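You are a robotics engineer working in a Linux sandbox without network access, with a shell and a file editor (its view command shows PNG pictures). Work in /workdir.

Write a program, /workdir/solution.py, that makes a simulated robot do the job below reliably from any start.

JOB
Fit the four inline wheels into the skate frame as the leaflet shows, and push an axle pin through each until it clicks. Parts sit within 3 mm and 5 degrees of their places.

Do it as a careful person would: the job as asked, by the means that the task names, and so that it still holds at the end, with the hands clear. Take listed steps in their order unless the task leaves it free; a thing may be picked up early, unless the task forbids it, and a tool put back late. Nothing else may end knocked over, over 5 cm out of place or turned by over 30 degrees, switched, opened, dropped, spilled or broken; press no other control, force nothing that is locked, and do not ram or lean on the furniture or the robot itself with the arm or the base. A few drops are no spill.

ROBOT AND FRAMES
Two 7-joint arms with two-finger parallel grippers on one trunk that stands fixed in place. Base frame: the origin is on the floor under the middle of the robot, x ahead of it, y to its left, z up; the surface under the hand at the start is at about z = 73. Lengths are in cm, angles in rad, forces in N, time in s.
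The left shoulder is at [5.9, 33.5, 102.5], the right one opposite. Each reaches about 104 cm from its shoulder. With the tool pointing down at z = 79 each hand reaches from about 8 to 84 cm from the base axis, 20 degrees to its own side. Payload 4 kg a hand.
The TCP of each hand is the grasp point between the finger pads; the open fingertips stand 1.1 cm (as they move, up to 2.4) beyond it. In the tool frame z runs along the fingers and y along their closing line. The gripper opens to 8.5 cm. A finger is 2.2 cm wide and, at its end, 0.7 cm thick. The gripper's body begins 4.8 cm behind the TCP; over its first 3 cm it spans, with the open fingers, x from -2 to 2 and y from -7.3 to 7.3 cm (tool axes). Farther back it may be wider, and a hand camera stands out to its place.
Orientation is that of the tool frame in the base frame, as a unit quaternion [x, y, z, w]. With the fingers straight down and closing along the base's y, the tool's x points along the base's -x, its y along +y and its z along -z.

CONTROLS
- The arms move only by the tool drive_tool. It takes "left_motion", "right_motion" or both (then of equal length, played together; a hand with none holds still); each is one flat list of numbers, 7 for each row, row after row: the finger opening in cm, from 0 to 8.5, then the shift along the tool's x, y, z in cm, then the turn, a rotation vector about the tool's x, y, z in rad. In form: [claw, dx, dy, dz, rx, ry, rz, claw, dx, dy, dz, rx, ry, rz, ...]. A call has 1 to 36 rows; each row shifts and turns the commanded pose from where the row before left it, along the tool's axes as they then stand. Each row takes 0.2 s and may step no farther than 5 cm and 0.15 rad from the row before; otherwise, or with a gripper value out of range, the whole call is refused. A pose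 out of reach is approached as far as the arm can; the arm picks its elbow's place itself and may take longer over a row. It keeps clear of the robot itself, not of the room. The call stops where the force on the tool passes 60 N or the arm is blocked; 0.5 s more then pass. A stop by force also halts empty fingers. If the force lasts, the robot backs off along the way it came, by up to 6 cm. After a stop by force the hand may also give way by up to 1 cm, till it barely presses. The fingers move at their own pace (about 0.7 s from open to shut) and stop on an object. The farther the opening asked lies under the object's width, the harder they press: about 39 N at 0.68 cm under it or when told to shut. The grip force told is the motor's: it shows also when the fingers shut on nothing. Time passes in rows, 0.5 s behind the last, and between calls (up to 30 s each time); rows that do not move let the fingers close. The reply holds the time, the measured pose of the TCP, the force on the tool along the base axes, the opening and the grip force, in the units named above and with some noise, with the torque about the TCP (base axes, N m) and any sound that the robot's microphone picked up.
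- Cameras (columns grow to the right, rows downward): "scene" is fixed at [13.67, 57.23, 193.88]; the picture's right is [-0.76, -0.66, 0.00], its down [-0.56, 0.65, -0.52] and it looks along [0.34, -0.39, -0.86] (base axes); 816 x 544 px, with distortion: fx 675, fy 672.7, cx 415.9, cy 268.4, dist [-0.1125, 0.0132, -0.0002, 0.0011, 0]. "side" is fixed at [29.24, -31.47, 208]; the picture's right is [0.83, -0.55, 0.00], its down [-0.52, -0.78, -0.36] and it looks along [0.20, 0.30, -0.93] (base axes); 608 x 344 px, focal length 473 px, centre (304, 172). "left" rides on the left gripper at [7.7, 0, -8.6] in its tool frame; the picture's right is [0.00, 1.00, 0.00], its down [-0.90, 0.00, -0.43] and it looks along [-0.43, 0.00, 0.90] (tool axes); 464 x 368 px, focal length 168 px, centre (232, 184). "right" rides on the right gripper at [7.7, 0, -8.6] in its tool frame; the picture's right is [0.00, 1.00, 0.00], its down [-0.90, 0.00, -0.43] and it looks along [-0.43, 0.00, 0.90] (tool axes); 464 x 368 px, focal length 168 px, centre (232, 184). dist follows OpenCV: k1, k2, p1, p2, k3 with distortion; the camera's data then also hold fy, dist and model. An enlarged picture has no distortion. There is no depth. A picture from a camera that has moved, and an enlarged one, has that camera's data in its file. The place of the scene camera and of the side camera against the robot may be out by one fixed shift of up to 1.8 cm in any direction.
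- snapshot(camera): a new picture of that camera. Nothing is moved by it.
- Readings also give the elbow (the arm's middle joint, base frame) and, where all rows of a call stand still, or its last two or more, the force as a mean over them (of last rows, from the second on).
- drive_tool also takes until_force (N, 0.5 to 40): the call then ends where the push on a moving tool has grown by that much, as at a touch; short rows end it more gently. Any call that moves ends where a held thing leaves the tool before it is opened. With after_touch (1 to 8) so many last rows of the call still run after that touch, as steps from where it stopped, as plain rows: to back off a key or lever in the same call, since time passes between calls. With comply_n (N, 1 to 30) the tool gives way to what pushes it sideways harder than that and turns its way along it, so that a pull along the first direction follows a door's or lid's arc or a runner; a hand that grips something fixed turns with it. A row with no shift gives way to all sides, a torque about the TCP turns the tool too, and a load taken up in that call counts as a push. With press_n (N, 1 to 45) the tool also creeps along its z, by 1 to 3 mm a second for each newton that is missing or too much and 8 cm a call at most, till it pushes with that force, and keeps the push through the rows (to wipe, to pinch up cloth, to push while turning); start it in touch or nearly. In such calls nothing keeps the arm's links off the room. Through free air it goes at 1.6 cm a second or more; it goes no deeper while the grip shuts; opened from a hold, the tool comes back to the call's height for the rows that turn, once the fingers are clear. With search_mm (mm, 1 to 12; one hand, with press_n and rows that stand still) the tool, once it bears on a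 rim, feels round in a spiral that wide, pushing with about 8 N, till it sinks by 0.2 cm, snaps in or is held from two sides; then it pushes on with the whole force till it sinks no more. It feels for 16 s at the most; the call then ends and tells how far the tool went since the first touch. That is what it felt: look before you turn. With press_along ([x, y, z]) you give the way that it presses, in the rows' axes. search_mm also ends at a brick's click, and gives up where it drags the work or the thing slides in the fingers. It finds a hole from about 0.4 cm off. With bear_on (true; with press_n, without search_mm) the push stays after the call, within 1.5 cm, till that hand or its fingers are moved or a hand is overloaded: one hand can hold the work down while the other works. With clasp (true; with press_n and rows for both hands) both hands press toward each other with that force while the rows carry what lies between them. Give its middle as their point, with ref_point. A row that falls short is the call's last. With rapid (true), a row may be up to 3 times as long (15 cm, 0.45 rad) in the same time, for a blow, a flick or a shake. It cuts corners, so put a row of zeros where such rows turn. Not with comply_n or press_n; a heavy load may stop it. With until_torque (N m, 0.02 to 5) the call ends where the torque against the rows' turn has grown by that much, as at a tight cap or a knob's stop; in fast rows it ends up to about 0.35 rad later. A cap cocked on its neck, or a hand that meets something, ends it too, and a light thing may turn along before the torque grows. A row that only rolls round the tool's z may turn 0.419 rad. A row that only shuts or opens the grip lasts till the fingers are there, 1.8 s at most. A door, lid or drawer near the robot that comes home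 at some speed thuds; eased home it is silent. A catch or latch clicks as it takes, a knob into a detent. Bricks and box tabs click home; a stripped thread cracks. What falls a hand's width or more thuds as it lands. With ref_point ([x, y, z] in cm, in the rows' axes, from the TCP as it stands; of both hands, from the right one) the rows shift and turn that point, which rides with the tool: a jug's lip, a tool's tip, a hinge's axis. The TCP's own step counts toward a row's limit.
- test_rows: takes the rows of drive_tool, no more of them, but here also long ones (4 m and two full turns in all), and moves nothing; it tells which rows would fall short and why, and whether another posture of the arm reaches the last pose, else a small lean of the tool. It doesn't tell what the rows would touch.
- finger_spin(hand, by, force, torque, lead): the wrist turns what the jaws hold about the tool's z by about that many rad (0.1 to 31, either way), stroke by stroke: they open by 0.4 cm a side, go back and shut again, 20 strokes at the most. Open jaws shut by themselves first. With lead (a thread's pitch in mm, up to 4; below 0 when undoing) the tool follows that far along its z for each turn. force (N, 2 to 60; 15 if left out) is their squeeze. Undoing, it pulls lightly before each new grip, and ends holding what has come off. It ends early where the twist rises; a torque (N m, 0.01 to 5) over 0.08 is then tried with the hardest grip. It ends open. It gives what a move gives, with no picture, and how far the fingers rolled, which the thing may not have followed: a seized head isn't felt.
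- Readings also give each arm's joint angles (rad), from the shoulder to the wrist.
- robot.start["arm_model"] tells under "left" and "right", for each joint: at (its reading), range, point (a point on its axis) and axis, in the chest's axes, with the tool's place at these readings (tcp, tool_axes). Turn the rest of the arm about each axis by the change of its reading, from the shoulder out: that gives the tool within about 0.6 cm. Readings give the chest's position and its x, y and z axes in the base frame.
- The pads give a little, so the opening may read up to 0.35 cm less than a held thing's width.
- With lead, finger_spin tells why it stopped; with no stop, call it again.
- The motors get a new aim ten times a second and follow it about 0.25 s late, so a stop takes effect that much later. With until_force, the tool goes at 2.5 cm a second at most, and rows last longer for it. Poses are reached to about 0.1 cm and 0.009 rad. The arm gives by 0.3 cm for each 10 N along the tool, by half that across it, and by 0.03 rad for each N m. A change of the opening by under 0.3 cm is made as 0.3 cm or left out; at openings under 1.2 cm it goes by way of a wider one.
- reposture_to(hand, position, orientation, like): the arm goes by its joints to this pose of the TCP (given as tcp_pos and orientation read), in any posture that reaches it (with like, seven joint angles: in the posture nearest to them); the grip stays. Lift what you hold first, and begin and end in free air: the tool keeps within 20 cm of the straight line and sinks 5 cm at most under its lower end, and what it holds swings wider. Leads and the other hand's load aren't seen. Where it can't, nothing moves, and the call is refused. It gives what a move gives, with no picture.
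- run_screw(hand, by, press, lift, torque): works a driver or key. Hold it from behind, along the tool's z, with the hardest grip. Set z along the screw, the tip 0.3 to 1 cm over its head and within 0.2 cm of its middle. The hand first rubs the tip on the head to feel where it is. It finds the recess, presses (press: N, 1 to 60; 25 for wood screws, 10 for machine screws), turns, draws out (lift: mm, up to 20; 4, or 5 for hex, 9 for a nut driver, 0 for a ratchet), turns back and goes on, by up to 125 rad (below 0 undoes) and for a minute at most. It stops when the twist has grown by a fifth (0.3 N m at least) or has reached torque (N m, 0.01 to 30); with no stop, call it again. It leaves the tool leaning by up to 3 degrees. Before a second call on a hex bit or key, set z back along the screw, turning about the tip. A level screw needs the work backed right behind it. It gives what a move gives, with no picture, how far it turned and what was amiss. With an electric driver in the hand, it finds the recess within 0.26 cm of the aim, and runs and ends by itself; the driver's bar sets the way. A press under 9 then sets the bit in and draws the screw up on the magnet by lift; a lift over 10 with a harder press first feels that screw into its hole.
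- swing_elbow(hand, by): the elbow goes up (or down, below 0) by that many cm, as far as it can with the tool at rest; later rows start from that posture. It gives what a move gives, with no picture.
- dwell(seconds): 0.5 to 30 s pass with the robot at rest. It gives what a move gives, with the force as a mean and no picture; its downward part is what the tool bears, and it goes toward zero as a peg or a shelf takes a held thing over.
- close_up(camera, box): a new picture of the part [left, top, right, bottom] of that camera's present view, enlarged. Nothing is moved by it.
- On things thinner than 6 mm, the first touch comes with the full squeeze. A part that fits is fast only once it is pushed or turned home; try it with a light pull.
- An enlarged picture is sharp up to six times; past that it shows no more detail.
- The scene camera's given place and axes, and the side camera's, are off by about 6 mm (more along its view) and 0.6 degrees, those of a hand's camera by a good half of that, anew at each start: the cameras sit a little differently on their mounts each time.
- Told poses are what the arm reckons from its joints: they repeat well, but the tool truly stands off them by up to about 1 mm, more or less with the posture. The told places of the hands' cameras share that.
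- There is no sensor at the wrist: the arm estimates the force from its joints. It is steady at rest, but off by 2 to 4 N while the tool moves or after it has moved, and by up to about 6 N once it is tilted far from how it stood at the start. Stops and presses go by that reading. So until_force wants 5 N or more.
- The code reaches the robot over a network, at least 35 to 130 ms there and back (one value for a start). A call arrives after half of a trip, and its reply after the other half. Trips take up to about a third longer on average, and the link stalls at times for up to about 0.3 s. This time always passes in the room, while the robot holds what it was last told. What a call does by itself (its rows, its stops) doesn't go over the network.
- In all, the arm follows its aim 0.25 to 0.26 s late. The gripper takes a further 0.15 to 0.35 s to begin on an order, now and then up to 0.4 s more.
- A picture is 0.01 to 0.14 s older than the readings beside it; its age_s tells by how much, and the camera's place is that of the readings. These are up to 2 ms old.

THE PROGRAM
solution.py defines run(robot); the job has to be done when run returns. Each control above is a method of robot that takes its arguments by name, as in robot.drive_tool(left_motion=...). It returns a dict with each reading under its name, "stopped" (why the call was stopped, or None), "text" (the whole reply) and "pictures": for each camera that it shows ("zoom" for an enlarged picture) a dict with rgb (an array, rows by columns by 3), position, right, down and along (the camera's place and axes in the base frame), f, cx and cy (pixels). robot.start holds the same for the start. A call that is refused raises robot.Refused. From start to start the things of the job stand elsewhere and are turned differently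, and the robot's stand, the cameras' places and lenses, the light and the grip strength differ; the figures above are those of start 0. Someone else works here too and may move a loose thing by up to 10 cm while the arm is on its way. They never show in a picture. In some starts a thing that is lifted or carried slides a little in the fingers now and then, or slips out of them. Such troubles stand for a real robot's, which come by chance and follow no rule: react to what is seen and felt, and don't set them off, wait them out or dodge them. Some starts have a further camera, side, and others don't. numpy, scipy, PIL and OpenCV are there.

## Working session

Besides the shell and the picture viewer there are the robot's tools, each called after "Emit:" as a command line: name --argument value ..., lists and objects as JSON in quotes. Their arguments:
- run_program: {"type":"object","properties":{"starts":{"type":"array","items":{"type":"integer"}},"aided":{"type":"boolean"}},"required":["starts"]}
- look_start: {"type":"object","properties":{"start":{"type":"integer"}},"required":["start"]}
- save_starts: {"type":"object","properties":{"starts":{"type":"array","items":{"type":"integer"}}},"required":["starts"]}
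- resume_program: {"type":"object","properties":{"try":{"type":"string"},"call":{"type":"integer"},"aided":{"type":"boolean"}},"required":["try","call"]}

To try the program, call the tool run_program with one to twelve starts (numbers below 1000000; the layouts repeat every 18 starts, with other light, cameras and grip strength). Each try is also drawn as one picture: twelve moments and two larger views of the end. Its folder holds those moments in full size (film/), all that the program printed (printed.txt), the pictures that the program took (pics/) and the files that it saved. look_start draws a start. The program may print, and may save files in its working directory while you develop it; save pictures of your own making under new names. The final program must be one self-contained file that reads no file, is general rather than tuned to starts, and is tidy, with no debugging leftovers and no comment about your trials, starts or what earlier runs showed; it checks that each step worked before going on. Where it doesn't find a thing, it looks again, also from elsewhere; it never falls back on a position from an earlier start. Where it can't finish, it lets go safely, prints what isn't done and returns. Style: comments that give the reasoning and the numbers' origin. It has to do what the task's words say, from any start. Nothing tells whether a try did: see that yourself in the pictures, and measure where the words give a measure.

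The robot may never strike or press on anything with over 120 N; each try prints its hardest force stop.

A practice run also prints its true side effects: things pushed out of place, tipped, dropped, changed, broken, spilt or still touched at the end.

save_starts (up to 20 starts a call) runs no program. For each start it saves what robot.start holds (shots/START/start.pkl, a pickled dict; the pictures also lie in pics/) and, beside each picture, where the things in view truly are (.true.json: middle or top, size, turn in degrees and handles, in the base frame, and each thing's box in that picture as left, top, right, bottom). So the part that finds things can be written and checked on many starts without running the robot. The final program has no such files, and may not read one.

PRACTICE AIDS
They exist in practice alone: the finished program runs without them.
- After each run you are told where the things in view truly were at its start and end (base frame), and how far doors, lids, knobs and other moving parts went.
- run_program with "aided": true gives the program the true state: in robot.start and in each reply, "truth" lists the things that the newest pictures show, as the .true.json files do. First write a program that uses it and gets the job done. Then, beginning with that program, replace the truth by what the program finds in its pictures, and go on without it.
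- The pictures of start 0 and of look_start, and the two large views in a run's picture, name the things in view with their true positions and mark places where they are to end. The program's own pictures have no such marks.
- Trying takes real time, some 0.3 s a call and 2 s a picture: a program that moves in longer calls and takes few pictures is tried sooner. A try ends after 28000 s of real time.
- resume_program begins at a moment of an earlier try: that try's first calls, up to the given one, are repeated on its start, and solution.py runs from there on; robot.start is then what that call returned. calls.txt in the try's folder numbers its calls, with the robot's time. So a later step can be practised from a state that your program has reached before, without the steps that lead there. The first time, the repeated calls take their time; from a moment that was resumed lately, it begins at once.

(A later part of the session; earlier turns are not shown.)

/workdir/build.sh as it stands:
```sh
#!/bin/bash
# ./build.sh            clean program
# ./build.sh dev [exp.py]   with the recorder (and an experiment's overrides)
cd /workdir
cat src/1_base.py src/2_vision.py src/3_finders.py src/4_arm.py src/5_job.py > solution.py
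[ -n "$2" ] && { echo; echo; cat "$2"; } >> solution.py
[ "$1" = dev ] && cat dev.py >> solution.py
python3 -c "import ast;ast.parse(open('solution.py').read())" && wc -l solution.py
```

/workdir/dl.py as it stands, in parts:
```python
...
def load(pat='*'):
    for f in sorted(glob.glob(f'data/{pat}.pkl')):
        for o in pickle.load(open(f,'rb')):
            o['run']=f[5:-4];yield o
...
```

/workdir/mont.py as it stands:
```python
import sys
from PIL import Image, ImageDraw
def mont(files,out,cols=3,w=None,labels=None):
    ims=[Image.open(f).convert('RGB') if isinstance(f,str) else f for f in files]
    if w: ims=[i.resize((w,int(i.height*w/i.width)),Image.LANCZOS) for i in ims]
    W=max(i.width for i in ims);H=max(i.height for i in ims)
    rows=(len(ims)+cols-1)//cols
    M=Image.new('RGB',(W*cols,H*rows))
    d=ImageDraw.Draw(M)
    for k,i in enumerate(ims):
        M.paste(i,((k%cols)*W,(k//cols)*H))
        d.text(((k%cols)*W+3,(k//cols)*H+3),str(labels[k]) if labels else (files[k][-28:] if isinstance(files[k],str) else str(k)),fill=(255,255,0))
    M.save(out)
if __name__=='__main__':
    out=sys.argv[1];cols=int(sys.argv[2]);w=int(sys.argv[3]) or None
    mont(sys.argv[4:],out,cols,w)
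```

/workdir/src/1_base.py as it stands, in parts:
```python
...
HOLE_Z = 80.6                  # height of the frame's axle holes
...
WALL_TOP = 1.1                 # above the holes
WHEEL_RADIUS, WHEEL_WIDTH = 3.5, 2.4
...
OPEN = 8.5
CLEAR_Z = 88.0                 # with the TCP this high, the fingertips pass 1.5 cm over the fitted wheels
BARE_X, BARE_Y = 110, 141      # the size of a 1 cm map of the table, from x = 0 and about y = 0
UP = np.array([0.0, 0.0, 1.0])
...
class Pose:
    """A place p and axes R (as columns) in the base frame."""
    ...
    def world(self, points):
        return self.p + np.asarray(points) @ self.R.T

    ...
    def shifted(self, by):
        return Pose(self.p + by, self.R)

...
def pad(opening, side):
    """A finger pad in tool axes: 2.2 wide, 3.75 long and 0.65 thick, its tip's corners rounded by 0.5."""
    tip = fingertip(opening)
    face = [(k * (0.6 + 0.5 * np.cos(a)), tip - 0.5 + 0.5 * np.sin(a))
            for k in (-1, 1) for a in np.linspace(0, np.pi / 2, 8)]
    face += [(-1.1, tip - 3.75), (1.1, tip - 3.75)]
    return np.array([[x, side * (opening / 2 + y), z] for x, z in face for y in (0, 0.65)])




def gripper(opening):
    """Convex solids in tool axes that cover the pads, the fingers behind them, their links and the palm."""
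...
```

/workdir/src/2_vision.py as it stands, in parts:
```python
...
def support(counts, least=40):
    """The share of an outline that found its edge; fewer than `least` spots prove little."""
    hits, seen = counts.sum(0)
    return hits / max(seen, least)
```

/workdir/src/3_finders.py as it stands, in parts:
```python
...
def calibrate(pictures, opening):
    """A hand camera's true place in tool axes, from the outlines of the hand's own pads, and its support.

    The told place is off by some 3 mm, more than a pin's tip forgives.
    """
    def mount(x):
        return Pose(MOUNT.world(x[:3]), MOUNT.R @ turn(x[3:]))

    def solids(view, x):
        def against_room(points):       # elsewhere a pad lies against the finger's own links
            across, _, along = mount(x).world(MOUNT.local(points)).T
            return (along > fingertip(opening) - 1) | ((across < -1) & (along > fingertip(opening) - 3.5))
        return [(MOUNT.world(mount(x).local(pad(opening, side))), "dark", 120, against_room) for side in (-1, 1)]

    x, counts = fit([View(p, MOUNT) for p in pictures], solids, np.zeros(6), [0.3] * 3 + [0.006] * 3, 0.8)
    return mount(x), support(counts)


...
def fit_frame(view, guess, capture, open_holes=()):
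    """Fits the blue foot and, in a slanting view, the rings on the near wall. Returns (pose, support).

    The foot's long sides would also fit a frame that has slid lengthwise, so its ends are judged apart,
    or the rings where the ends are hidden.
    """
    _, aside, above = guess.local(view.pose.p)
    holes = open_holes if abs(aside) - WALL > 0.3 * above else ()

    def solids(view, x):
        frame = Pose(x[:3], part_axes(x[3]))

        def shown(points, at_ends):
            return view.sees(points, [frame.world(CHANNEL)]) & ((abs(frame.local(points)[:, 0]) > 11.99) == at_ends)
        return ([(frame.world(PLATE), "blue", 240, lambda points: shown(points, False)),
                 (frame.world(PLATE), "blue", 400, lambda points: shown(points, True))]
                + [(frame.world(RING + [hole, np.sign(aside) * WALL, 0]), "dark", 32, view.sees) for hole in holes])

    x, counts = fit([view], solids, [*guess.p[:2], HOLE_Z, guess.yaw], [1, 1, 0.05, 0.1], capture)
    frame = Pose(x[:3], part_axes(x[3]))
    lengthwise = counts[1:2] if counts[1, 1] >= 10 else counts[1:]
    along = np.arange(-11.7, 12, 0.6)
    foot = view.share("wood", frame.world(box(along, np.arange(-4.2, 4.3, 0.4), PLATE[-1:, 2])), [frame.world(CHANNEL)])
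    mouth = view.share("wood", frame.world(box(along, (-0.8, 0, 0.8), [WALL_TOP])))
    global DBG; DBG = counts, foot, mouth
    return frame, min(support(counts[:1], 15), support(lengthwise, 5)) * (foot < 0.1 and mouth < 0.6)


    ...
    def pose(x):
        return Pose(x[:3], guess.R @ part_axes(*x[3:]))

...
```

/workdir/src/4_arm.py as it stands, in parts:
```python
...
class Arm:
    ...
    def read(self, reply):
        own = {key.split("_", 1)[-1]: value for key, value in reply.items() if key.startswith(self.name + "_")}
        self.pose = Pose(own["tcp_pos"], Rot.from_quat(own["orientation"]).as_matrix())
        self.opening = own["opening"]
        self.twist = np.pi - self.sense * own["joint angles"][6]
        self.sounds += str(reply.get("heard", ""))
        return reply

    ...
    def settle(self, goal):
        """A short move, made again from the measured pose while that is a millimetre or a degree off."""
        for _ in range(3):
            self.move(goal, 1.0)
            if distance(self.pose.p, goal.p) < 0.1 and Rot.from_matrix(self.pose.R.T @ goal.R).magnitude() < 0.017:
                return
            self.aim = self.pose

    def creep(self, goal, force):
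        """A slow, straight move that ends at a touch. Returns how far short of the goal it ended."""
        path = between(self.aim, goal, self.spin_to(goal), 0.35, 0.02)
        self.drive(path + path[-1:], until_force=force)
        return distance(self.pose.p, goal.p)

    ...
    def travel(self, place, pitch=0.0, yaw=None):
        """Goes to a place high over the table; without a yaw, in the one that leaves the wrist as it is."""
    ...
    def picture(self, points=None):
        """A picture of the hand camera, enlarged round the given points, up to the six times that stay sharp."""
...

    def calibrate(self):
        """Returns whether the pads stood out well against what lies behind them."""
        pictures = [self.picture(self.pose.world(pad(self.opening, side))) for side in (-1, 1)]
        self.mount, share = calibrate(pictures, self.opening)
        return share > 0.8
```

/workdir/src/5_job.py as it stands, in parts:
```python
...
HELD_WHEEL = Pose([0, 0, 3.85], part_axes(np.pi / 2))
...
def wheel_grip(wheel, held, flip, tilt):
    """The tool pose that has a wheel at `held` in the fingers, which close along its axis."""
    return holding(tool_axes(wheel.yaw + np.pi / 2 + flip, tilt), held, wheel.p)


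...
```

```bash
cd /workdir && cat src/5_job.py
```

```text
# ---------------------------------------------------------------- the job

# The leaflet's steps 2 and 3: orange wheels into the end slots, then teal ones between them.
WHEEL_ORDER = ((SLOTS[0], "orange"), (SLOTS[3], "orange"), (SLOTS[1], "teal"), (SLOTS[2], "teal"))
# Held parts, in tool axes. A wheel is taken so high that the fingertips end above the frame's walls.
# A pin is taken by its head, with the fingers behind the rails of its rest and its tip in the camera's view.
HELD_WHEEL = Pose([0, 0, 3.85], part_axes(np.pi / 2))
HELD_PIN = Pose([-1.15, 0, 1.4], np.diag([-1.0, 1.0, -1.0]))
WHEEL_HOVER = CLEAR_Z + 5
TILTS = np.radians(np.arange(-40, 41, 4))       # the far end of the table is reached only with a leaning hand
EITHER_WAY = list(itertools.product((0, np.pi), TILTS))
EASY_TILT = 0.45
STAND_OFF = 0.9             # of a pin's tip from the wall, for the last look
FREE_DEPTH = 1.95           # a pin slides in this far before its lock begins to resist
TRIES = 5


def wheel_grip(wheel, held, flip, tilt):
    """The tool pose that has a wheel at `held` in the fingers, which close along its axis."""
    return holding(tool_axes(wheel.yaw + np.pi / 2 + flip, tilt), held, wheel.p)


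def pin_grip(place, yaw, held, roll):
    """The tool pose that lays a pin, `held` in the fingers, level at a place; it may roll about the pin."""
    return holding(part_axes(yaw) @ turn([roll, 0, 0]) @ held.R.T, held.p, place)


def pinch_grip(frame, hole, opening, flip, tilt):
    """The tool pose with one pad on the far wall and the other facing the pin's head.

    The pin's tip has to come 0.2 cm out of the far wall. So the hand rolls a little: the near
    fingertip is level with the pin's axis, and the far one bears on the wall 0.5 cm above it.
    """
    axes = tool_axes(frame.yaw + flip, tilt) @ turn([0.11 * np.cos(flip), 0, 0])
    return holding(axes, np.array([0, 0, fingertip(opening) + 0.25]), frame.world([hole, opening / 2 - WALL, 0]))


class Job:
    def __init__(self, robot):
        self.robot = robot
        self.arms = self.left, self.right = Arm(robot, "left"), Arm(robot, "right")
        self.leaflet = self.frame = self.bare = None
        self.loose = {"orange": [], "teal": [], "pin": []}      # where the loose parts were last seen
        self.wheels_in, self.pins_in, self.pins_home = [], [], []       # by their holes

    # ---- reaching

    def clearance(self, tool, frame):
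        """The least gap between the hand behind its fingers and the table, leaflet, frame or loose wheels."""
        centres = tool.world(HAND_BALLS[:, :3])
        blocks = [(frame, CHANNEL), (self.leaflet, SHEET)]
        blocks += [(wheel, WHEEL) for wheel in self.loose["orange"] + self.loose["teal"]]
        gaps = [distance(pose.local(centres), pose.local(centres).clip(shape.min(0), shape.max(0)))
                for pose, shape in blocks]
        return (np.min([centres[:, 2] - TABLE, *gaps], axis=0) - HAND_BALLS[:, 3]).min()

    def approach(self, arm, poses_for, styles, hover=CLEAR_Z):
        """Picks the easiest style in which poses_for(*style) can be reached, and hovers over its first pose."""
        def route(style):
            poses = poses_for(*style)
            return [poses[0].at_height(hover), *poses]

        def cost(style):
            poses = route(style)
            spans, twists = np.transpose([arm.posture(pose) for pose in poses])
            gap = min(self.clearance(pose, self.frame) for pose in poses)
            if spans.max() > FULL_SPAN - 0.8 or gap < 0.5:
                return np.inf
            # In radians of lean: a nearly straight arm is soft, and a wrist near its stop has no play.
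            return (np.linalg.norm(poses[1].lean_and_yaw()[0]) + 0.06 * max(0, spans.max() - 69)
                    + max(0, abs(twists - np.pi).max() - 2.7) + 0.1 * max(0, 2.5 - gap)
                    + 0.015 * abs(twists[0] - arm.twist))

        for other in self.arms:
            if other is not arm:
                other.park()
        arm.rise()
        for price, style in sorted((cost(style), style) for style in styles)[:6]:
            spins = arm.plan(route(style)) if price < np.inf else None
            if spins:
                arm.follow(route(style)[:1], spins)
                return style
        raise OutOfReach(f"the {arm.name} hand cannot reach {np.round(route(styles[0])[1].p)}")

    def over_frame(self, arm, poses_for, styles, hover=CLEAR_Z):
        """Like approach, for poses that go by the frame, which is looked at from there."""
        for _ in range(3):
            style = self.approach(arm, poses_for, styles, hover)
            if self.see_frame(arm) < 1.5:
                return style
        raise Trouble("the frame is not where it was seen")

    # ---- looking about

    def overviews(self, arm):
        """Wide views: from where the hand is, then from several places over the table."""
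        for other in self.arms:
            if other is not arm:
                other.park()
        arm.rise()
        yield arm.look()
        for x, y in ((55, 24), (56, 2), (52, 44), (50, -16), (64, 22)):
            arm.travel([x, y * arm.side, 104], 0.26, 0.0)
            yield arm.look()

    def survey(self):
        """Calibrates the hand cameras and finds the leaflet, the frame, the parts and the bare table."""
        views = []
        for arm in self.arms:
            for y in (24, 34, 16):
                arm.travel([55, y * arm.side, 104], 0.26, 0.0)
                if arm.calibrate():
                    break
            arm.gains = white_balance(arm.picture())
            views.append(arm.look())
        scene = self.robot.snapshot(camera="scene")["pictures"]["scene"]
        self.leaflet, _ = find_leaflet([*views, View(scene, gains=white_balance(scene))])
        spots = box(np.arange(BARE_X), np.arange(BARE_Y) - BARE_Y // 2, [TABLE]).reshape(BARE_X, BARE_Y, 3)
        self.bare = np.any([(sample(view.mask("wood"), view.project(spots)) > 0.5)
                            & view.inside(view.project(spots)) & view.sees(spots) for view in views], axis=0)
        for colour in ("orange", "teal"):
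            self.loose[colour] = find_wheels(views[0], colour, self.leaflet)
        self.loose["pin"] = self.see_pins(self.right, views[1])
        found = (find_frame(view, self.leaflet) for view in itertools.chain(views, self.overviews(self.left)))
        self.frame = next(filter(None, found), None)
        if not self.frame:
            raise Trouble("no frame is in sight")

    def see_pins(self, arm, view):
        """A wide view shows the red heads; which way the shafts point takes an enlarged one."""
        heads = [head for head in find_heads(view, self.leaflet) if self.is_loose(arm, head)]
        if not heads:
            return []
        near = arm.look(np.concatenate([head + box((-4, 4), (-4, 4), [0]) for head in heads]))
        return [pin for pin in find_pins(near, self.leaflet) if self.is_loose(arm, pin.p)]

    def is_loose(self, arm, place):
        """Whether a part seen there is within the arm's sweep and not one of those in the frame."""
        in_frame = self.frame and (abs(self.frame.local(place)[:2]) < (16, 6)).all()
        return not in_frame and distance(place[:2], arm.shoulder[:2]) < 90

    def next_part(self, arm, kind):
        """A loose part of that kind, searched for anew when none is known."""
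        views = self.overviews(arm)
        while not self.loose[kind]:
            view = next(views, None)
            if view is None:
                raise Trouble(f"no loose {kind if kind == 'pin' else kind + ' wheel'} is in sight")
            parts = self.see_pins(arm, view) if kind == "pin" else find_wheels(view, kind, self.leaflet)
            self.loose[kind] = [part for part in parts if self.is_loose(arm, part.p)]
        return self.loose[kind].pop(0)

    def see_frame(self, arm):
        """Takes the frame's pose from a new picture. Returns how far its holes are from where they were."""
        before = self.frame
        view = arm.look(before.world(np.r_[PLATE, CHANNEL]))
        frame, share = fit_frame(view, before, 0.6, [hole for hole in SLOTS if hole not in self.pins_in])
        if share < 0.55:
            frame = next(filter(None, (find_frame(view, self.leaflet) for view in self.overviews(arm))), None)
            if not frame:
                raise Trouble("the frame is out of sight")
            # It has been pushed, not turned about, so its label still faces the same way.
            self.frame = Pose(frame.p, part_axes(before.yaw + wrap(2 * (frame.yaw - before.yaw)) / 2))
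            return np.inf
        self.frame = frame
        holes = box(SLOTS, [0], [0])
        return distance(frame.world(holes), before.world(holes)).max()

    def find_label(self):
        """Turns the frame's axes so that +y is the side with the size label.

        The print is legible only from 40 degrees or more off the vertical. A labelled wall's contrast
        is about 3 or more, a plain one's about 1 or less.
        """
        def side(flip):
            return Pose(self.frame.p, part_axes(self.frame.yaw + flip))

        def vantage(flip, out):
            return [Pose(side(flip).world([0, out, CLEAR_Z - HOLE_Z]), tool_axes(side(flip).yaw - np.pi / 2))]

        contrasts = {}
        for arm in (self.left, self.right, self.left):
            styles = [(flip, out) for flip in (0, np.pi) if flip not in contrasts for out in (15, 17)]
            if not styles:
                break
            try:
                flip, _ = self.over_frame(arm, vantage, styles)
            except OutOfReach:
                continue
            view = arm.look(side(flip).world(box((-4, 4), [WALL], (-4, -2))))
            contrasts[flip] = label_contrast(view, side(flip))
            if not 1.2 < contrasts[flip] < 2.4:
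                break
        if not contrasts:
            raise Trouble("neither wall of the frame can be seen from the side")
        self.frame = side(max((0, np.pi), key=lambda flip: contrasts.get(flip, 1.7)))

    # ---- moving the frame within reach

    def strain(self, frame):
        """The greatest lean of a hand that the remaining work would need with the frame there."""
        ways = -np.sin(TILTS)[:, None] * frame.R[:, 0] + np.cos(TILTS)[:, None] * UP
        needs = [(self.left, [hole, 0, WHEEL_HOVER - HELD_WHEEL.p[2] - HOLE_Z], HELD_WHEEL.p[2])
                 for hole in SLOTS if hole not in self.wheels_in]
        needs += [(self.right, [hole, out, CLEAR_Z - HELD_PIN.p[2] - HOLE_Z], HELD_PIN.p[2])
                  for hole in SLOTS if hole not in self.pins_home for out in (0, 7)]
        worst = 0.0
        for arm, place, lever in needs:
            spans = distance(frame.world(place) + (lever + WRIST_TO_TCP) * ways, arm.shoulder)
            worst = max(worst, (abs(TILTS) + 0.1 * np.maximum(0, spans - (FULL_SPAN - 2)) * 5).min())
        return worst

    def crowding(self, frame):
        """By how many cm the right hand would lack room, at the end holes or at the loose pins."""
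        tools = [pin_grip(frame.world([hole, WALL + SHAFT_LENGTH + STAND_OFF, 0]), frame.yaw - np.pi / 2, HELD_PIN, 0)
                 for hole in (SLOTS[0], SLOTS[3])]
        tools += [pin_grip(pin.p, pin.yaw, HELD_PIN, 0) for pin in self.loose["pin"]]
        return max(0, 1.5 - min(self.clearance(tool, frame) for tool in tools))

    def better_place(self):
        """The least shift and turn of the frame over bare table that makes the work easy, or None."""
        def trouble(frame):
            return 40 * max(0, self.strain(frame) - 0.8 * EASY_TILT) + 4 * self.crowding(frame)

        if self.strain(self.frame) < EASY_TILT and self.crowding(self.frame) < 0.7:
            return None
        spots = box(np.arange(BARE_X), np.arange(BARE_Y) - BARE_Y // 2, [TABLE]).reshape(BARE_X, BARE_Y, 3)
        self.bare |= (abs(self.frame.local(spots)[..., :2]) < (15, 6.5)).all(-1)
        free = ndimage.binary_erosion(ndimage.binary_closing(self.bare))
        foot = box(np.linspace(-13, 13, 14), np.linspace(-5, 5, 6), [0])
        options = []
        for dx, dy, spin in box(np.arange(-12, 12.1, 1.5), np.arange(-12, 12.1, 1.5), np.arange(-0.45, 0.46, 0.15)):
            way = [Pose(self.frame.p + s * np.array([dx, dy, 0]), part_axes(self.frame.yaw + s * spin)) for s in (0.5, 1)]
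            x, y, _ = np.concatenate([frame.world(foot) for frame in way]).T
            if ndimage.map_coordinates(free, [x, y + BARE_Y // 2], order=0).all():
                options.append((trouble(way[1]) + 0.4 * np.hypot(dx, dy) + 3 * abs(spin), way[1]))
        price, place = min(options, key=lambda option: option[0], default=(np.inf, None))
        return place if price < trouble(self.frame) - 0.5 else None

    def make_room(self):
        """Slides the frame nearer if the hands could not work on it where it stands."""
        place = self.better_place()
        if not place:
            return
        arm = min((arm for arm in self.arms if arm.load is None), key=lambda arm: distance(arm.shoulder, self.frame.p))

        def grips(flip, tilt):
            # Drawn up by 1.3 cm, the soft arm takes most of the frame's weight, so it slides without tipping.
            start, end = (holding(tool_axes(frame.yaw + flip, tilt), np.array([0, 0, 0.4]), frame.p)
                          for frame in (self.frame, place))
            return [start, start.shifted(1.3 * UP), end.shifted(1.3 * UP), end]

        arm.claw = 6.5
        start, *slide = grips(*self.over_frame(arm, grips, EITHER_WAY))
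        arm.move(start.at_height(CLEAR_Z))
        if arm.creep(start, 9) > 0.6:
            raise Trouble("the fingers met something on their way round the frame")
        arm.grip(0)
        if abs(arm.opening - 2 * WALL) < 0.4:
            for goal in slide:
                if arm.drive(between(arm.aim, goal, arm.spin_to(goal), 0.4, 0.03) + [goal]):
                    break
        arm.grip(6.5)
        arm.aim = arm.pose
        arm.rise()
        self.frame = place
        self.see_frame(arm)

    # ---- wheels

    def take_wheel(self, arm, colour):
        wheel = self.next_part(arm, colour)
        arm.claw = 5.0
        style = self.approach(arm, lambda *style: [wheel_grip(wheel, HELD_WHEEL.p, *style)], EITHER_WAY, WHEEL_HOVER)
        for capture in (1.0, 0.4):      # from the hover, and again with the fingertips just over the wheel
            view = arm.look(wheel.world(1.3 * WHEEL))
            wheel, share = fit_wheel(view, colour, BASE, wheel, [1, 1, 0.05, 0.1, 0.02], capture, view.sees)
            if share < 0.6:
                self.loose[colour] = []
                raise Trouble(f"the {colour} wheel is not where it was seen")
            arm.settle(wheel_grip(wheel, HELD_WHEEL.p, *style).shifted(3 * UP))
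        if arm.creep(wheel_grip(wheel, HELD_WHEEL.p, *style), 8) > 0.5:
            raise Trouble(f"the fingers met something beside the {colour} wheel")
        self.grasp(arm, WHEEL_WIDTH, HELD_WHEEL.world(WHEEL))

    def grasp(self, arm, width, load):
        opening = arm.claw
        arm.grip(0)
        if abs(arm.opening - width) > 0.3:
            closed = arm.opening
            arm.grip(opening)
            raise Trouble(f"the fingers shut to {closed:.1f} cm, not on the part's {width} cm")
        arm.load = load
        arm.rise()

    def slot(self, hole):
        return self.frame.carry(Pose([hole, 0, 0], part_axes(np.pi / 2)))

    def seat_wheel(self, arm, hole, colour):
        held = HELD_WHEEL
        style = self.over_frame(arm, lambda *style: [wheel_grip(self.slot(hole), held.p, *style)], EITHER_WAY, WHEEL_HOVER)
        above = (WALL_TOP + WHEEL_RADIUS + 0.7) * UP
        arm.move(wheel_grip(self.slot(hole), held.p, *style).shifted(above))
        if self.see_frame(arm) > 1:
            raise Trouble("the frame has moved")
        view = arm.look(arm.pose.world(held.world(1.25 * WHEEL)))
        held, share = fit_wheel(view, colour, arm.pose, held, [0.5, 0.05, 0.5, 0.02, 0.02], 1.2)
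        if share < 0.5:
            raise Trouble(f"the {colour} wheel cannot be made out in the fingers")
        seat = wheel_grip(self.slot(hole), held.p, *style)
        arm.settle(seat.shifted(above))
        if arm.creep(seat.shifted(0.05 * UP), 8) > 0.7:
            raise Trouble(f"the {colour} wheel stuck above its seat")
        arm.grip(5.0)
        arm.load = None
        arm.move(seat.at_height(CLEAR_Z + 1))

    def is_seated(self, arm, hole, colour):
        self.see_frame(arm)
        view = arm.look(self.slot(hole).world(1.2 * WHEEL))
        wheel, share = fit_wheel(view, colour, self.slot(hole), BASE, [0.1, 0.5, 0.5, 0.03, 0.03], 0.5,
                                 lambda points: view.sees(points) & (points[:, 2] > HOLE_Z + WALL_TOP))
        return share > 0.5 and np.linalg.norm(wheel.p) < 0.6

    def mount_wheel(self, hole, colour):
        arm = self.left
        if arm.load is None:
            self.take_wheel(arm, colour)
        self.seat_wheel(arm, hole, colour)
        if not self.is_seated(arm, hole, colour):
            print(f"the {colour} wheel is not seen in its slot")
        self.wheels_in.append(hole)

    # ---- pins

    def take_pin(self, arm):
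        pin = self.next_part(arm, "pin")
        arm.claw = 3.6          # passes between the neighbours' heads, 8 cm apart
        self.approach(arm, lambda: [pin_grip(pin.p, pin.yaw, HELD_PIN, 0)], [()])
        for capture in (0.6, 0.3):      # from the hover, and again with the fingertips just over the head
            pin, share = fit_pin(arm.look(pin.world(np.r_[HEAD, SHAFT])), BASE, pin, [0.5, 0.5, 0.05, 0.08, 0.01], capture)
            if share < 0.55:
                self.loose["pin"] = []
                raise Trouble("the pin is not where it was seen")
            arm.settle(pin_grip(pin.p, pin.yaw, HELD_PIN, 0).shifted(3 * UP))
        if arm.creep(pin_grip(pin.p, pin.yaw, HELD_PIN, 0), 8) > 0.4:
            raise Trouble("the fingers met something beside the pin")
        self.grasp(arm, HEAD_WIDTH, HELD_PIN.world(HEAD))

    def start_pin(self, arm, hole):
        """Slides the held pin through the near wall and into the wheel, as far as it goes freely."""
        def grip(mouth, out, roll):
            return pin_grip(mouth + (SHAFT_LENGTH + out) * self.frame.R[:, 1], self.frame.yaw - np.pi / 2, held, roll)

        def grips(roll):
            return [grip(self.frame.world([hole, WALL, 0]), out, roll) for out in (STAND_OFF, -FREE_DEPTH)]

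        held = HELD_PIN
        roll, = self.over_frame(arm, grips, [(tilt,) for tilt in TILTS])
        for _ in range(3):      # looks again whenever the look has called for a large correction
            before = grips(roll)[0]
            arm.move(before.at_height(arm.aim.p[2]))
            arm.move(before)
            view = arm.look(np.r_[arm.pose.world(held.world(HEAD)), self.frame.world(RING + [hole, WALL, 0])])
            held, share = fit_pin(view, arm.pose, held, [0.3, 0.03, 0.3, 0.02, 0.1], 0.5)
            mouth, ring_share = fit_ring(view, self.frame, hole, arm.pose.carry(held))
            if share < 0.5 or ring_share < 0.5:
                raise Trouble("the pin or its hole cannot be made out")
            if distance(grip(mouth, STAND_OFF, roll).p, before.p) < 0.6:
                break
        arm.settle(grip(mouth, 0.4, roll))
        if arm.creep(grip(mouth, -FREE_DEPTH, roll), 8) > 0.7:
            arm.move(grip(mouth, STAND_OFF, roll), 0.5)
            raise Trouble("the pin stuck at the mouth of its hole")
        arm.grip(3.6)
        arm.load = None
        self.pins_in.append(hole)
        arm.rise()

    def pin_gap(self, arm, hole):
        """How far the pin's head stands off the wall, or None if no pin is seen in that hole."""
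        way = self.frame.world(box((hole - 1, hole + 1), (WALL, WALL + 4.5), (-1, 1)))
        view = arm.look(way)
        axis = self.frame.carry(Pose([hole, WALL, 0], part_axes(-np.pi / 2)))
        fits = [fit_part(view, axis, BASE.shifted([-gap, 0, 0]),
                         lambda pin: [(pin.world(HEAD), "red", 90, view.sees)], [0.5, 0.1, 0.03, 0.02, 0.02], 0.4)
                for gap in np.arange(0, 2.5, 0.6)]
        pin, counts = max(fits, key=lambda found: support(found[1]))
        return -pin.p[0] if support(counts) > 0.4 else None

    def click_pin(self, arm, hole):
        """Squeezes the pin home between its head and the far wall.

        Its lock takes some 20 N, and the loose frame would slide away from half that push.
        """
        span = 2 * WALL + SHAFT_LENGTH - FREE_DEPTH + HEAD_LENGTH
        arm.claw = OPEN
        style = self.over_frame(arm, lambda *style: [pinch_grip(self.frame, hole, span, *style)], EITHER_WAY)
        gap = self.pin_gap(arm, hole)
        if gap is None:
            self.pins_in.remove(hole)
            raise Trouble("the pin is not in its hole")
        home = 2 * WALL + HEAD_LENGTH
        start = pinch_grip(self.frame, hole, home + gap, *style)
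        arm.claw = min(OPEN, home + gap + 1.5)
        arm.settle(start.shifted(4 * UP))
        if arm.creep(start, 8) > 0.5:
            raise Trouble("the fingers met something beside the pin's head")
        arm.grip(home + gap + 0.3)
        arm.sounds = ""
        openings = list(np.repeat(np.linspace(home + gap, home, 6), 2))
        # The fingers press only as hard as they are asked to shut beyond what they hold.
        arm.drive([pinch_grip(self.frame, hole, opening, *style) for opening in openings],
                  [opening - 0.5 for opening in openings])
        arm.grip(0)
        arm.grip(home + 2.5)
        arm.move(arm.aim.at_height(CLEAR_Z))
        self.see_frame(arm)
        gap = self.pin_gap(arm, hole)
        if gap is None or gap > (0.25 if "snap" in arm.sounds else 0.08):
            raise Trouble("the pin has not clicked home")
        self.pins_home.append(hole)

    def mount_pin(self, hole):
        arm = self.right
        if hole not in self.pins_in:
            if arm.load is None:
                self.take_pin(arm)
            self.start_pin(arm, hole)
        self.click_pin(arm, hole)

    # ---- the whole

    def attempt(self, step, *args):
        """Runs a step; after trouble it clears the parts and begins the step again from what is seen."""
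        for tries_left in range(TRIES, 0, -1):
            try:
                for arm in self.arms:
                    if arm.load is not None and arm.opening < 1:
                        arm.load = None
                    arm.rise()
                if self.frame and step != self.find_label:
                    self.make_room()
                return step(*args)
            except Trouble as trouble:
                print(f"Trouble: {trouble}.")
                if tries_left == 1:
                    raise

    def work(self):
        self.attempt(self.survey)
        self.attempt(self.find_label)
        for hole, colour in WHEEL_ORDER:
            self.attempt(self.mount_wheel, hole, colour)
        for hole in SLOTS:
            self.attempt(self.mount_pin, hole)


def run(robot):
    job = Job(robot)
    try:
        job.work()
        print("All four wheels are in the frame and all four pins have clicked home.")
    except Trouble:
        print(f"Not done: {4 - len(job.wheels_in)} wheels are not in the frame "
              f"and {4 - len(job.pins_home)} pins have not clicked home.")
    for arm in job.arms:
        arm.park()
```

```bash
cd /workdir && cat dev.py && cat rp.py && cat dl.py && ls runs data
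```

```text
# DEV: record all calls; with RESUME=(folder, call) the first calls are answered from that run's log
import pickle, traceback
class _Rec:
    def __init__(self, robot):
        self._r, self.log, self.old = robot, [], []
        self.start, self.Refused = robot.start, robot.Refused
        if 'RESUME' in globals():
            self.start, old = pickle.load(open(f'/workdir/runs/{RESUME[0]}/log.pkl', 'rb'))
            self.old = old[:RESUME[1]]
    def __getattr__(self, name):
        def call(**kw):
            if len(self.log) < len(self.old):
                n, k, r = self.old[len(self.log)]
                assert n == name, f'diverged at {len(self.log) + 1}: {name} vs {n}'
                self.log.append((n, k, r))
                if isinstance(r, str): raise self.Refused(r)
                return r
            try:
                r = getattr(self._r, name)(**kw)
            except self.Refused as e:
                self.log.append((name, kw, 'REFUSED ' + str(e))); raise
            self.log.append((name, kw, dict(r)))
            return r
        return call
_run = run
def run(robot):
    rec = _Rec(robot)
    try:
        _run(rec)
    except Exception:
        print(traceback.format_exc()[-1500:])
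    finally:
        pickle.dump((dict(rec.start), rec.log), open('log.pkl', 'wb'))
        print('calls', len(rec.log), 'pictures', sum(n in ('snapshot', 'close_up') for n, _, _ in rec.log))
"""replay a run's log offline with diagnostics: python3 rp.py runs/NNN_startS [-q] [-old]"""
import sys,pickle,glob,io,os
from PIL import Image,ImageDraw
from mont import mont
d=sys.argv[1] if '/' in sys.argv[1] else sorted(glob.glob(f'runs/*_start{sys.argv[1]}'))[-1]
src=open(d+'/solution.py').read().split('# DEV')[0] if '-new' not in sys.argv else ''.join(open(f).read() for f in sorted(glob.glob('src/*.py')))
exec(src)
np.set_printoptions(suppress=True,linewidth=200)
start,log=pickle.load(open(d+'/log.pkl','rb'))
Q='-q' in sys.argv
class End(BaseException): pass
class Player:
    class Refused(Exception): pass
    def __init__(s): s.start=start;s.k=0;s.truth=[];s.t=0
    def __getattr__(s,name):
        def call(**kw):
            if s.k>=len(log): raise End('log ended')
            n,k,r=log[s.k];s.k+=1
            if n!=name: raise End(f'diverged at {s.k}: {name} vs {n}')
            if isinstance(r,str): raise s.Refused(r)
            if n in('snapshot','close_up'): s.truth=r.get('truth') or []
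            if n=='test_rows' and 'every row' not in r['text']: print(f'  #{s.k} test',r['text'][:200].replace('\n',' '))
            if n=='drive_tool':
                s.t=r['t'];h=[x for x in k if 'motion' in x][0].split('_')[0]
                if '-m' in sys.argv or r['stopped'] or 'heard' in r or ('until_force' in k and not Q):
                    print(f"  #{s.k} t{r['t']} {h} {r[h+'_tcp_pos']} F{r[h+'_contact_force']} o{r[h+'_opening']} g{r[h+'_grasp_force']} rows{len(k[h+'_motion'])//7}",k.get('until_force',''),r['stopped'] or '',r.get('heard',''))
            return r
        return call
P=Player();shots=[]
def near(name,p):
    c=[t for t in P.truth if name in t['name'] and 'board' not in t['name']]
    return min(c,key=lambda t:distance(t['centre'],p)) if c else None
_fit=fit
def fit(views,solids,start,spread,capture):
    x,c=_fit(views,solids,start,spread,capture)
    if '-p' in sys.argv:
        v=views[-1]
        if not shots or shots[-1][0] is not v: shots.append((v,P.k,[]))
        for pts,col,n,shown in solids(v,x):
            pick,_=outline(v.project(pts),n);X=pick(pts);shots[-1][2].append((v.project(X),shown(X) if shown else np.ones(n,bool)))
    return x,c
def patch(name,show):
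    if name not in globals(): return
    f=globals()[name]
    def g(*a,**k):
        r=f(*a,**k)
        if not Q or name in('label_contrast',): print(f'  #{P.k} {name}',show(r,*a))
        return r
    globals()[name]=g
def s_frame(r,v,g,*a):
    f,s=r;t=near('frame',f.p);o=f'{f.p.round(2)} {np.degrees(f.yaw):.1f} sup {s:.2f} moved {g.local(f.p).round(2)}'
    return o+(f" | err {f.R[:2,:2].T@(f.p[:2]-t['centre'][:2]).round(2)} {(np.degrees(f.yaw)-t['yaw']+90)%180-90:.1f} label {'ok' if abs(wrap(f.yaw-np.radians(t['yaw'])))>2 else 'no'}".replace('\n','') if t else '')
def s_wheel(r,v,col,base,*a):
    w,s=r;W=base.carry(w);t=near(col,W.p);o=f'{col} {w.p.round(2)} {np.degrees([w.yaw,w.rise]).round(1)} sup {s:.2f}'
    return o+(f" | err {(W.p-t['centre']).round(2)} {(np.degrees(W.yaw)-t['yaw'])%180-90:.1f} tilt {t['tilt']}" if t else '')
def s_pin(r,v,base,*a):
    w,s=r;W=base.carry(w);c=W.world([1.05,0,0]);t=near('pin',c);o=f'{w.p.round(2)} {np.degrees([w.yaw,w.rise]).round(1)} sup {s:.2f}'
    return o+(f" | err {((c-t['centre'])@W.R).round(2)} {(np.degrees(W.yaw)-t['yaw'])%180-90:.1f} rise {np.degrees(W.rise):.1f} tilt {t['tilt']}" if t else '')
np.set_printoptions(precision=2)
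patch('fit_frame',s_frame);patch('fit_wheel',s_wheel);patch('fit_pin',s_pin)
patch('fit_ring',lambda r,v,f,h,p:f'{(f.local(r[0])-[h,WALL,0]).round(2)} sup {r[1]:.2f}')
patch('calibrate',lambda r,*a:f'{(r[0].p-MOUNT.p).round(2)} sup {r[1]:.2f}')
patch('label_contrast',lambda r,v,f:f"{r:.2f} truth {[abs(wrap(f.yaw-np.radians(t['yaw'])))>2 for t in P.truth if 'frame' in t['name']]}")
patch('find_leaflet',lambda r,*a:f'{r[0].p.round(1)} {np.degrees(r[0].yaw):.0f} {r[1]:.2f}')
def mpatch(name,before=None,after=None):
    if not hasattr(Job,name): return
    f=getattr(Job,name)
    def g(self,*a,**k):
        if before: print(before(self,*a))
        r=f(self,*a,**k)
        if after and after(self,r,*a): print(after(self,r,*a))
        return r
    setattr(Job,name,g)
for n in('survey','find_label','mount_wheel','mount_pin'): mpatch(n,lambda s,*a,n=n:f'== {n} {a} #{P.k} t{P.t}')
mpatch('approach',None,lambda s,r,arm,*a:'' if Q else f'  #{P.k} style {np.degrees(r).round()} span {arm.posture(arm.aim)[0]:.1f} twist {arm.twist:.2f}')
mpatch('better_place',None,lambda s,r,*a:r and f'  relocate {(r.p-s.frame.p).round(1)} {np.degrees(wrap(r.yaw-s.frame.yaw)):.0f} strain {np.degrees(s.strain(s.frame)):.0f}->{np.degrees(s.strain(r)):.0f} crowd {s.crowding(s.frame):.1f}->{s.crowding(r):.1f}')
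mpatch('pin_gap',None,lambda s,r,*a:f'  #{P.k} gap {r if r is None else round(r,2)}')
try: run(P)
except End as e: print(e)
if shots:
    os.makedirs('v/rp',exist_ok=True)
    for f in glob.glob('v/rp/*'): os.remove(f)
    for v,k,L in shots:
        I=Image.fromarray(np.uint8(v.rgb.clip(0,255)));I=I.resize((I.width*2,I.height*2),Image.BICUBIC);D=ImageDraw.Draw(I)
        for uv,sh in L:
            for (u,w),s in zip(uv*2,sh): D.ellipse([u-1,w-1,u+1,w+1],fill=(0,255,0) if s else(255,0,255))
        I.save(f'v/rp/{k}.png')
import glob,pickle,sys
from PIL import Image,ImageDraw
from mont import mont
exec(''.join(open(f).read() for f in sorted(glob.glob('src/*.py'))))
np.set_printoptions(suppress=True,linewidth=200,precision=2)
def load(pat='*'):
    for f in sorted(glob.glob(f'data/{pat}.pkl')):
        for o in pickle.load(open(f,'rb')):
            o['run']=f[5:-4];yield o
def mkview(o): return View(o['pic'],Pose(*o['pose']),o['gains'],o['blinds'])
def overlay(v,solids,fn,z=2,crop=None):
    I=Image.fromarray(np.uint8(v.rgb.clip(0,255)));I=I.resize((I.width*z,I.height*z),Image.BICUBIC);D=ImageDraw.Draw(I)
    for pts in solids:
        uv=v.project(pts);pick,_=outline(uv,120)
        for u,w in v.project(pick(pts))*z: D.ellipse([u-.7,w-.7,u+.7,w+.7],fill=(0,255,0))
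    if crop: I=I.crop([c*z for c in crop])
    I.save(fn)
def tframe(o):
    t=[t for t in o['truth'] if 'frame' in t['name']]
    return Pose([*t[0]['centre'][:2],HOLE_Z],part_axes(np.radians(t[0]['yaw'])+np.pi)) if t else None
data:
017_start1.pkl
017_start9.pkl
018_start1.pkl
018_start2.pkl
018_start4.pkl
020_start0.pkl
020_start1.pkl
020_start3.pkl
020_start5.pkl
020_start6.pkl
020_start7.pkl

runs:
002_start0
003_start9
004_start9
005_start9
006_start9
007_start9
008_start9
009_start9
010_start9
011_start9
012_start1
012_start13
012_start3
013_start12
014_start12
015_start1
015_start9
016_start1
016_start9
017_start1
017_start9
018_start1
018_start2
018_start4
019_start1
020_start0
020_start1
020_start3
020_start5
020_start6
020_start7
```

View /workdir/start0/pics/000_scene.png

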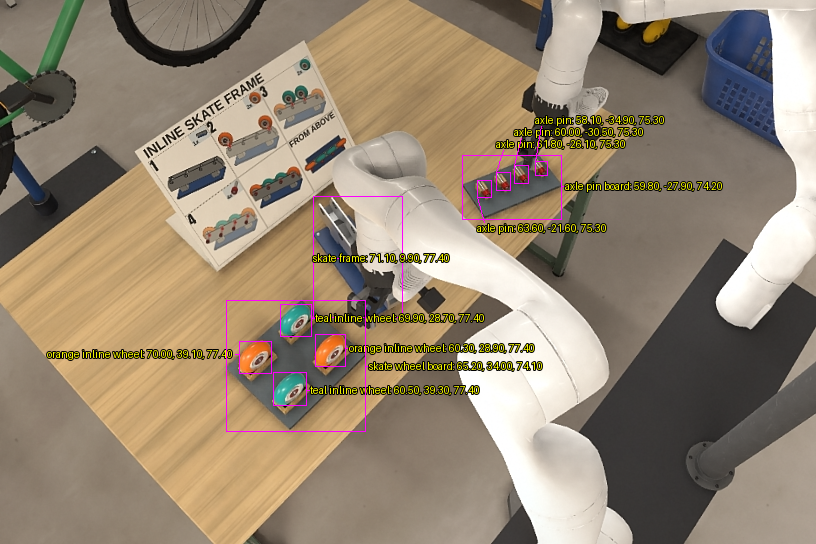

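```bash
cd /workdir && python3 - <<'E'
import re
def sub(f,a,b):
    s=open(f).read(); assert a in s,(f,a); open(f,'w').write(s.replace(a,b,1))
sub('src/3_finders.py','''    global DBG; DBG = counts, foot, mouth
''','')
sub('src/3_finders.py','''    or the rings where the ends are hidden.
''','''    or the rings where the ends are hidden. Wood where the foot or the channel should be rules a fit out.
''')
sub('src/3_finders.py','''    return mount(x), support(counts)''','''    return mount(x), min(support(counts[[k]], 20) for k in (0, 3))''')
sub('src/1_base.py','''for y in (0, 0.65)])




def gripper''','''for y in (0, 0.65)])


def gripper''')
sub('src/4_arm.py','''    def calibrate(self):
        """Returns whether the pads stood out well against what lies behind them."""
        pictures = [self.picture(self.pose.world(pad(self.opening, side))) for side in (-1, 1)]
        self.mount, share = calibrate(pictures, self.opening)
        return share > 0.8
''','''    def calibrate(self, places):
        """Pictures the open pads from here and from those places, until both stand out all round.

        Only the pads stay dark in the brightest of several pictures; dark things behind them drop out.
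        """
        pictures = {}
        for place in [None, *places]:
            if place:
                self.travel(place, OVERVIEW_PITCH, 0.0)
            for side in (-1, 1):
                new = self.picture(self.pose.world(pad(OPEN, side)))
                pictures[side] = {**new, "rgb": np.maximum(new["rgb"], pictures.get(side, new)["rgb"])}
            if place:
                mount, share = calibrate(pictures.values(), self.opening)
                if share > 0.85:
                    break
        self.mount = mount
''')
sub('src/1_base.py','''BARE_X, BARE_Y''','''OVERVIEW_PITCH = 0.26          # turns a hand camera, which looks 0.44 ahead, toward the far part of the table
BARE_X, BARE_Y''')
sub('src/5_job.py','''            for y in (24, 34, 16):
                arm.travel([55, y * arm.side, 104], 0.26, 0.0)
                if arm.calibrate():
                    break
''','''            arm.calibrate([[55, y * arm.side, 104] for y in (24, 32, 18)])
''')
sub('src/5_job.py','''arm.travel([x, y * arm.side, 104], 0.26, 0.0)''','''arm.travel([x, y * arm.side, 104], OVERVIEW_PITCH, 0.0)''')
sub('src/5_job.py','if share < 0.55:\n            frame = next','if share < 0.62:\n            frame = next')
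sub('src/5_job.py','HELD_WHEEL = Pose([0, 0, 3.85]','HELD_WHEEL = Pose([0, 0, 2.3]')
sub('src/5_job.py','WHEEL_HOVER = CLEAR_Z + 5','WHEEL_HOVER = CLEAR_Z + 4')
sub('src/5_job.py','''arm.settle(wheel_grip(wheel, HELD_WHEEL.p, *style).shifted(3 * UP))''','''arm.settle(wheel_grip(wheel, HELD_WHEEL.p, *style).shifted(4.4 * UP))''')
sub('src/5_job.py','''        if arm.creep(seat.shifted(0.05 * UP), 8) > 0.7:''','''        tips = seat.world(pad(WHEEL_WIDTH, 1))[:, 2].min()
        if arm.creep(seat.shifted(max(0.05, HOLE_Z + WALL_TOP + 0.25 - tips) * UP), 8) > 0.7:''')
E
grep -n "def calibrate" -A22 src/3_finders.py | head -30
```

```text
3:def calibrate(pictures, opening):
4-    """A hand camera's true place in tool axes, from the outlines of the hand's own pads, and its support.
5-
6-    The told place is off by some 3 mm, more than a pin's tip forgives.
7-    """
8-    def mount(x):
9-        return Pose(MOUNT.world(x[:3]), MOUNT.R @ turn(x[3:]))
10-
11-    def solids(view, x):
12-        def against_room(points):       # elsewhere a pad lies against the finger's own links
13-            across, _, along = mount(x).world(MOUNT.local(points)).T
14-            return (along > fingertip(opening) - 1) | ((across < -1) & (along > fingertip(opening) - 3.5))
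15-        return [(MOUNT.world(mount(x).local(pad(opening, side))), "dark", 120, against_room) for side in (-1, 1)]
16-
17-    x, counts = fit([View(p, MOUNT) for p in pictures], solids, np.zeros(6), [0.3] * 3 + [0.006] * 3, 0.8)
18-    return mount(x), min(support(counts[[k]], 20) for k in (0, 3))
19-
20-
21-def find_leaflet(views):
22-    """The pose that best has paper just inside the sheet's rim and table just outside it, and its score."""
23-    across, up = np.linspace(-20, 20, 15), np.linspace(1, 29, 15)
24-    inner = np.r_[box([0], across, [1]), box([0], (-20, 20), up)]
25-    outer = np.r_[box([-1.3], across, [-0.7]), box([0], (-23, 23), up / 2)]     # higher up there is floor behind it
```

```bash
cd /workdir && sed -i 's/min(support(counts\[\[k\]\], 20) for k in (0, 3))/min(support(counts[k::2]) for k in (0, 1))/' src/3_finders.py && python3 - <<'E'
import pickle,glob
for d in sorted(glob.glob('runs/020*')):
    s,log=pickle.load(open(d+'/log.pkl','rb'))
    print(d,s['left_opening'],s['right_opening'],[(r['left_opening'],r['right_opening']) for n,k,r in log[:14] if n=='drive_tool'])
E
./build.sh dev
```

```text
runs/020_start0 8.53 8.53 [(8.53, 8.53), (8.53, 8.53)]
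runs/020_start1 8.5 8.5 [(8.5, 8.5), (8.5, 8.5)]
runs/020_start3 8.52 8.52 [(8.52, 8.52), (8.52, 8.52)]
runs/020_start5 8.5 8.5 [(8.5, 8.5), (8.5, 8.5)]
runs/020_start6 8.52 8.52 [(8.52, 8.52), (8.52, 8.52)]
runs/020_start7 8.53 8.53 [(8.53, 8.53), (8.53, 8.53)]
1220 solution.py
```

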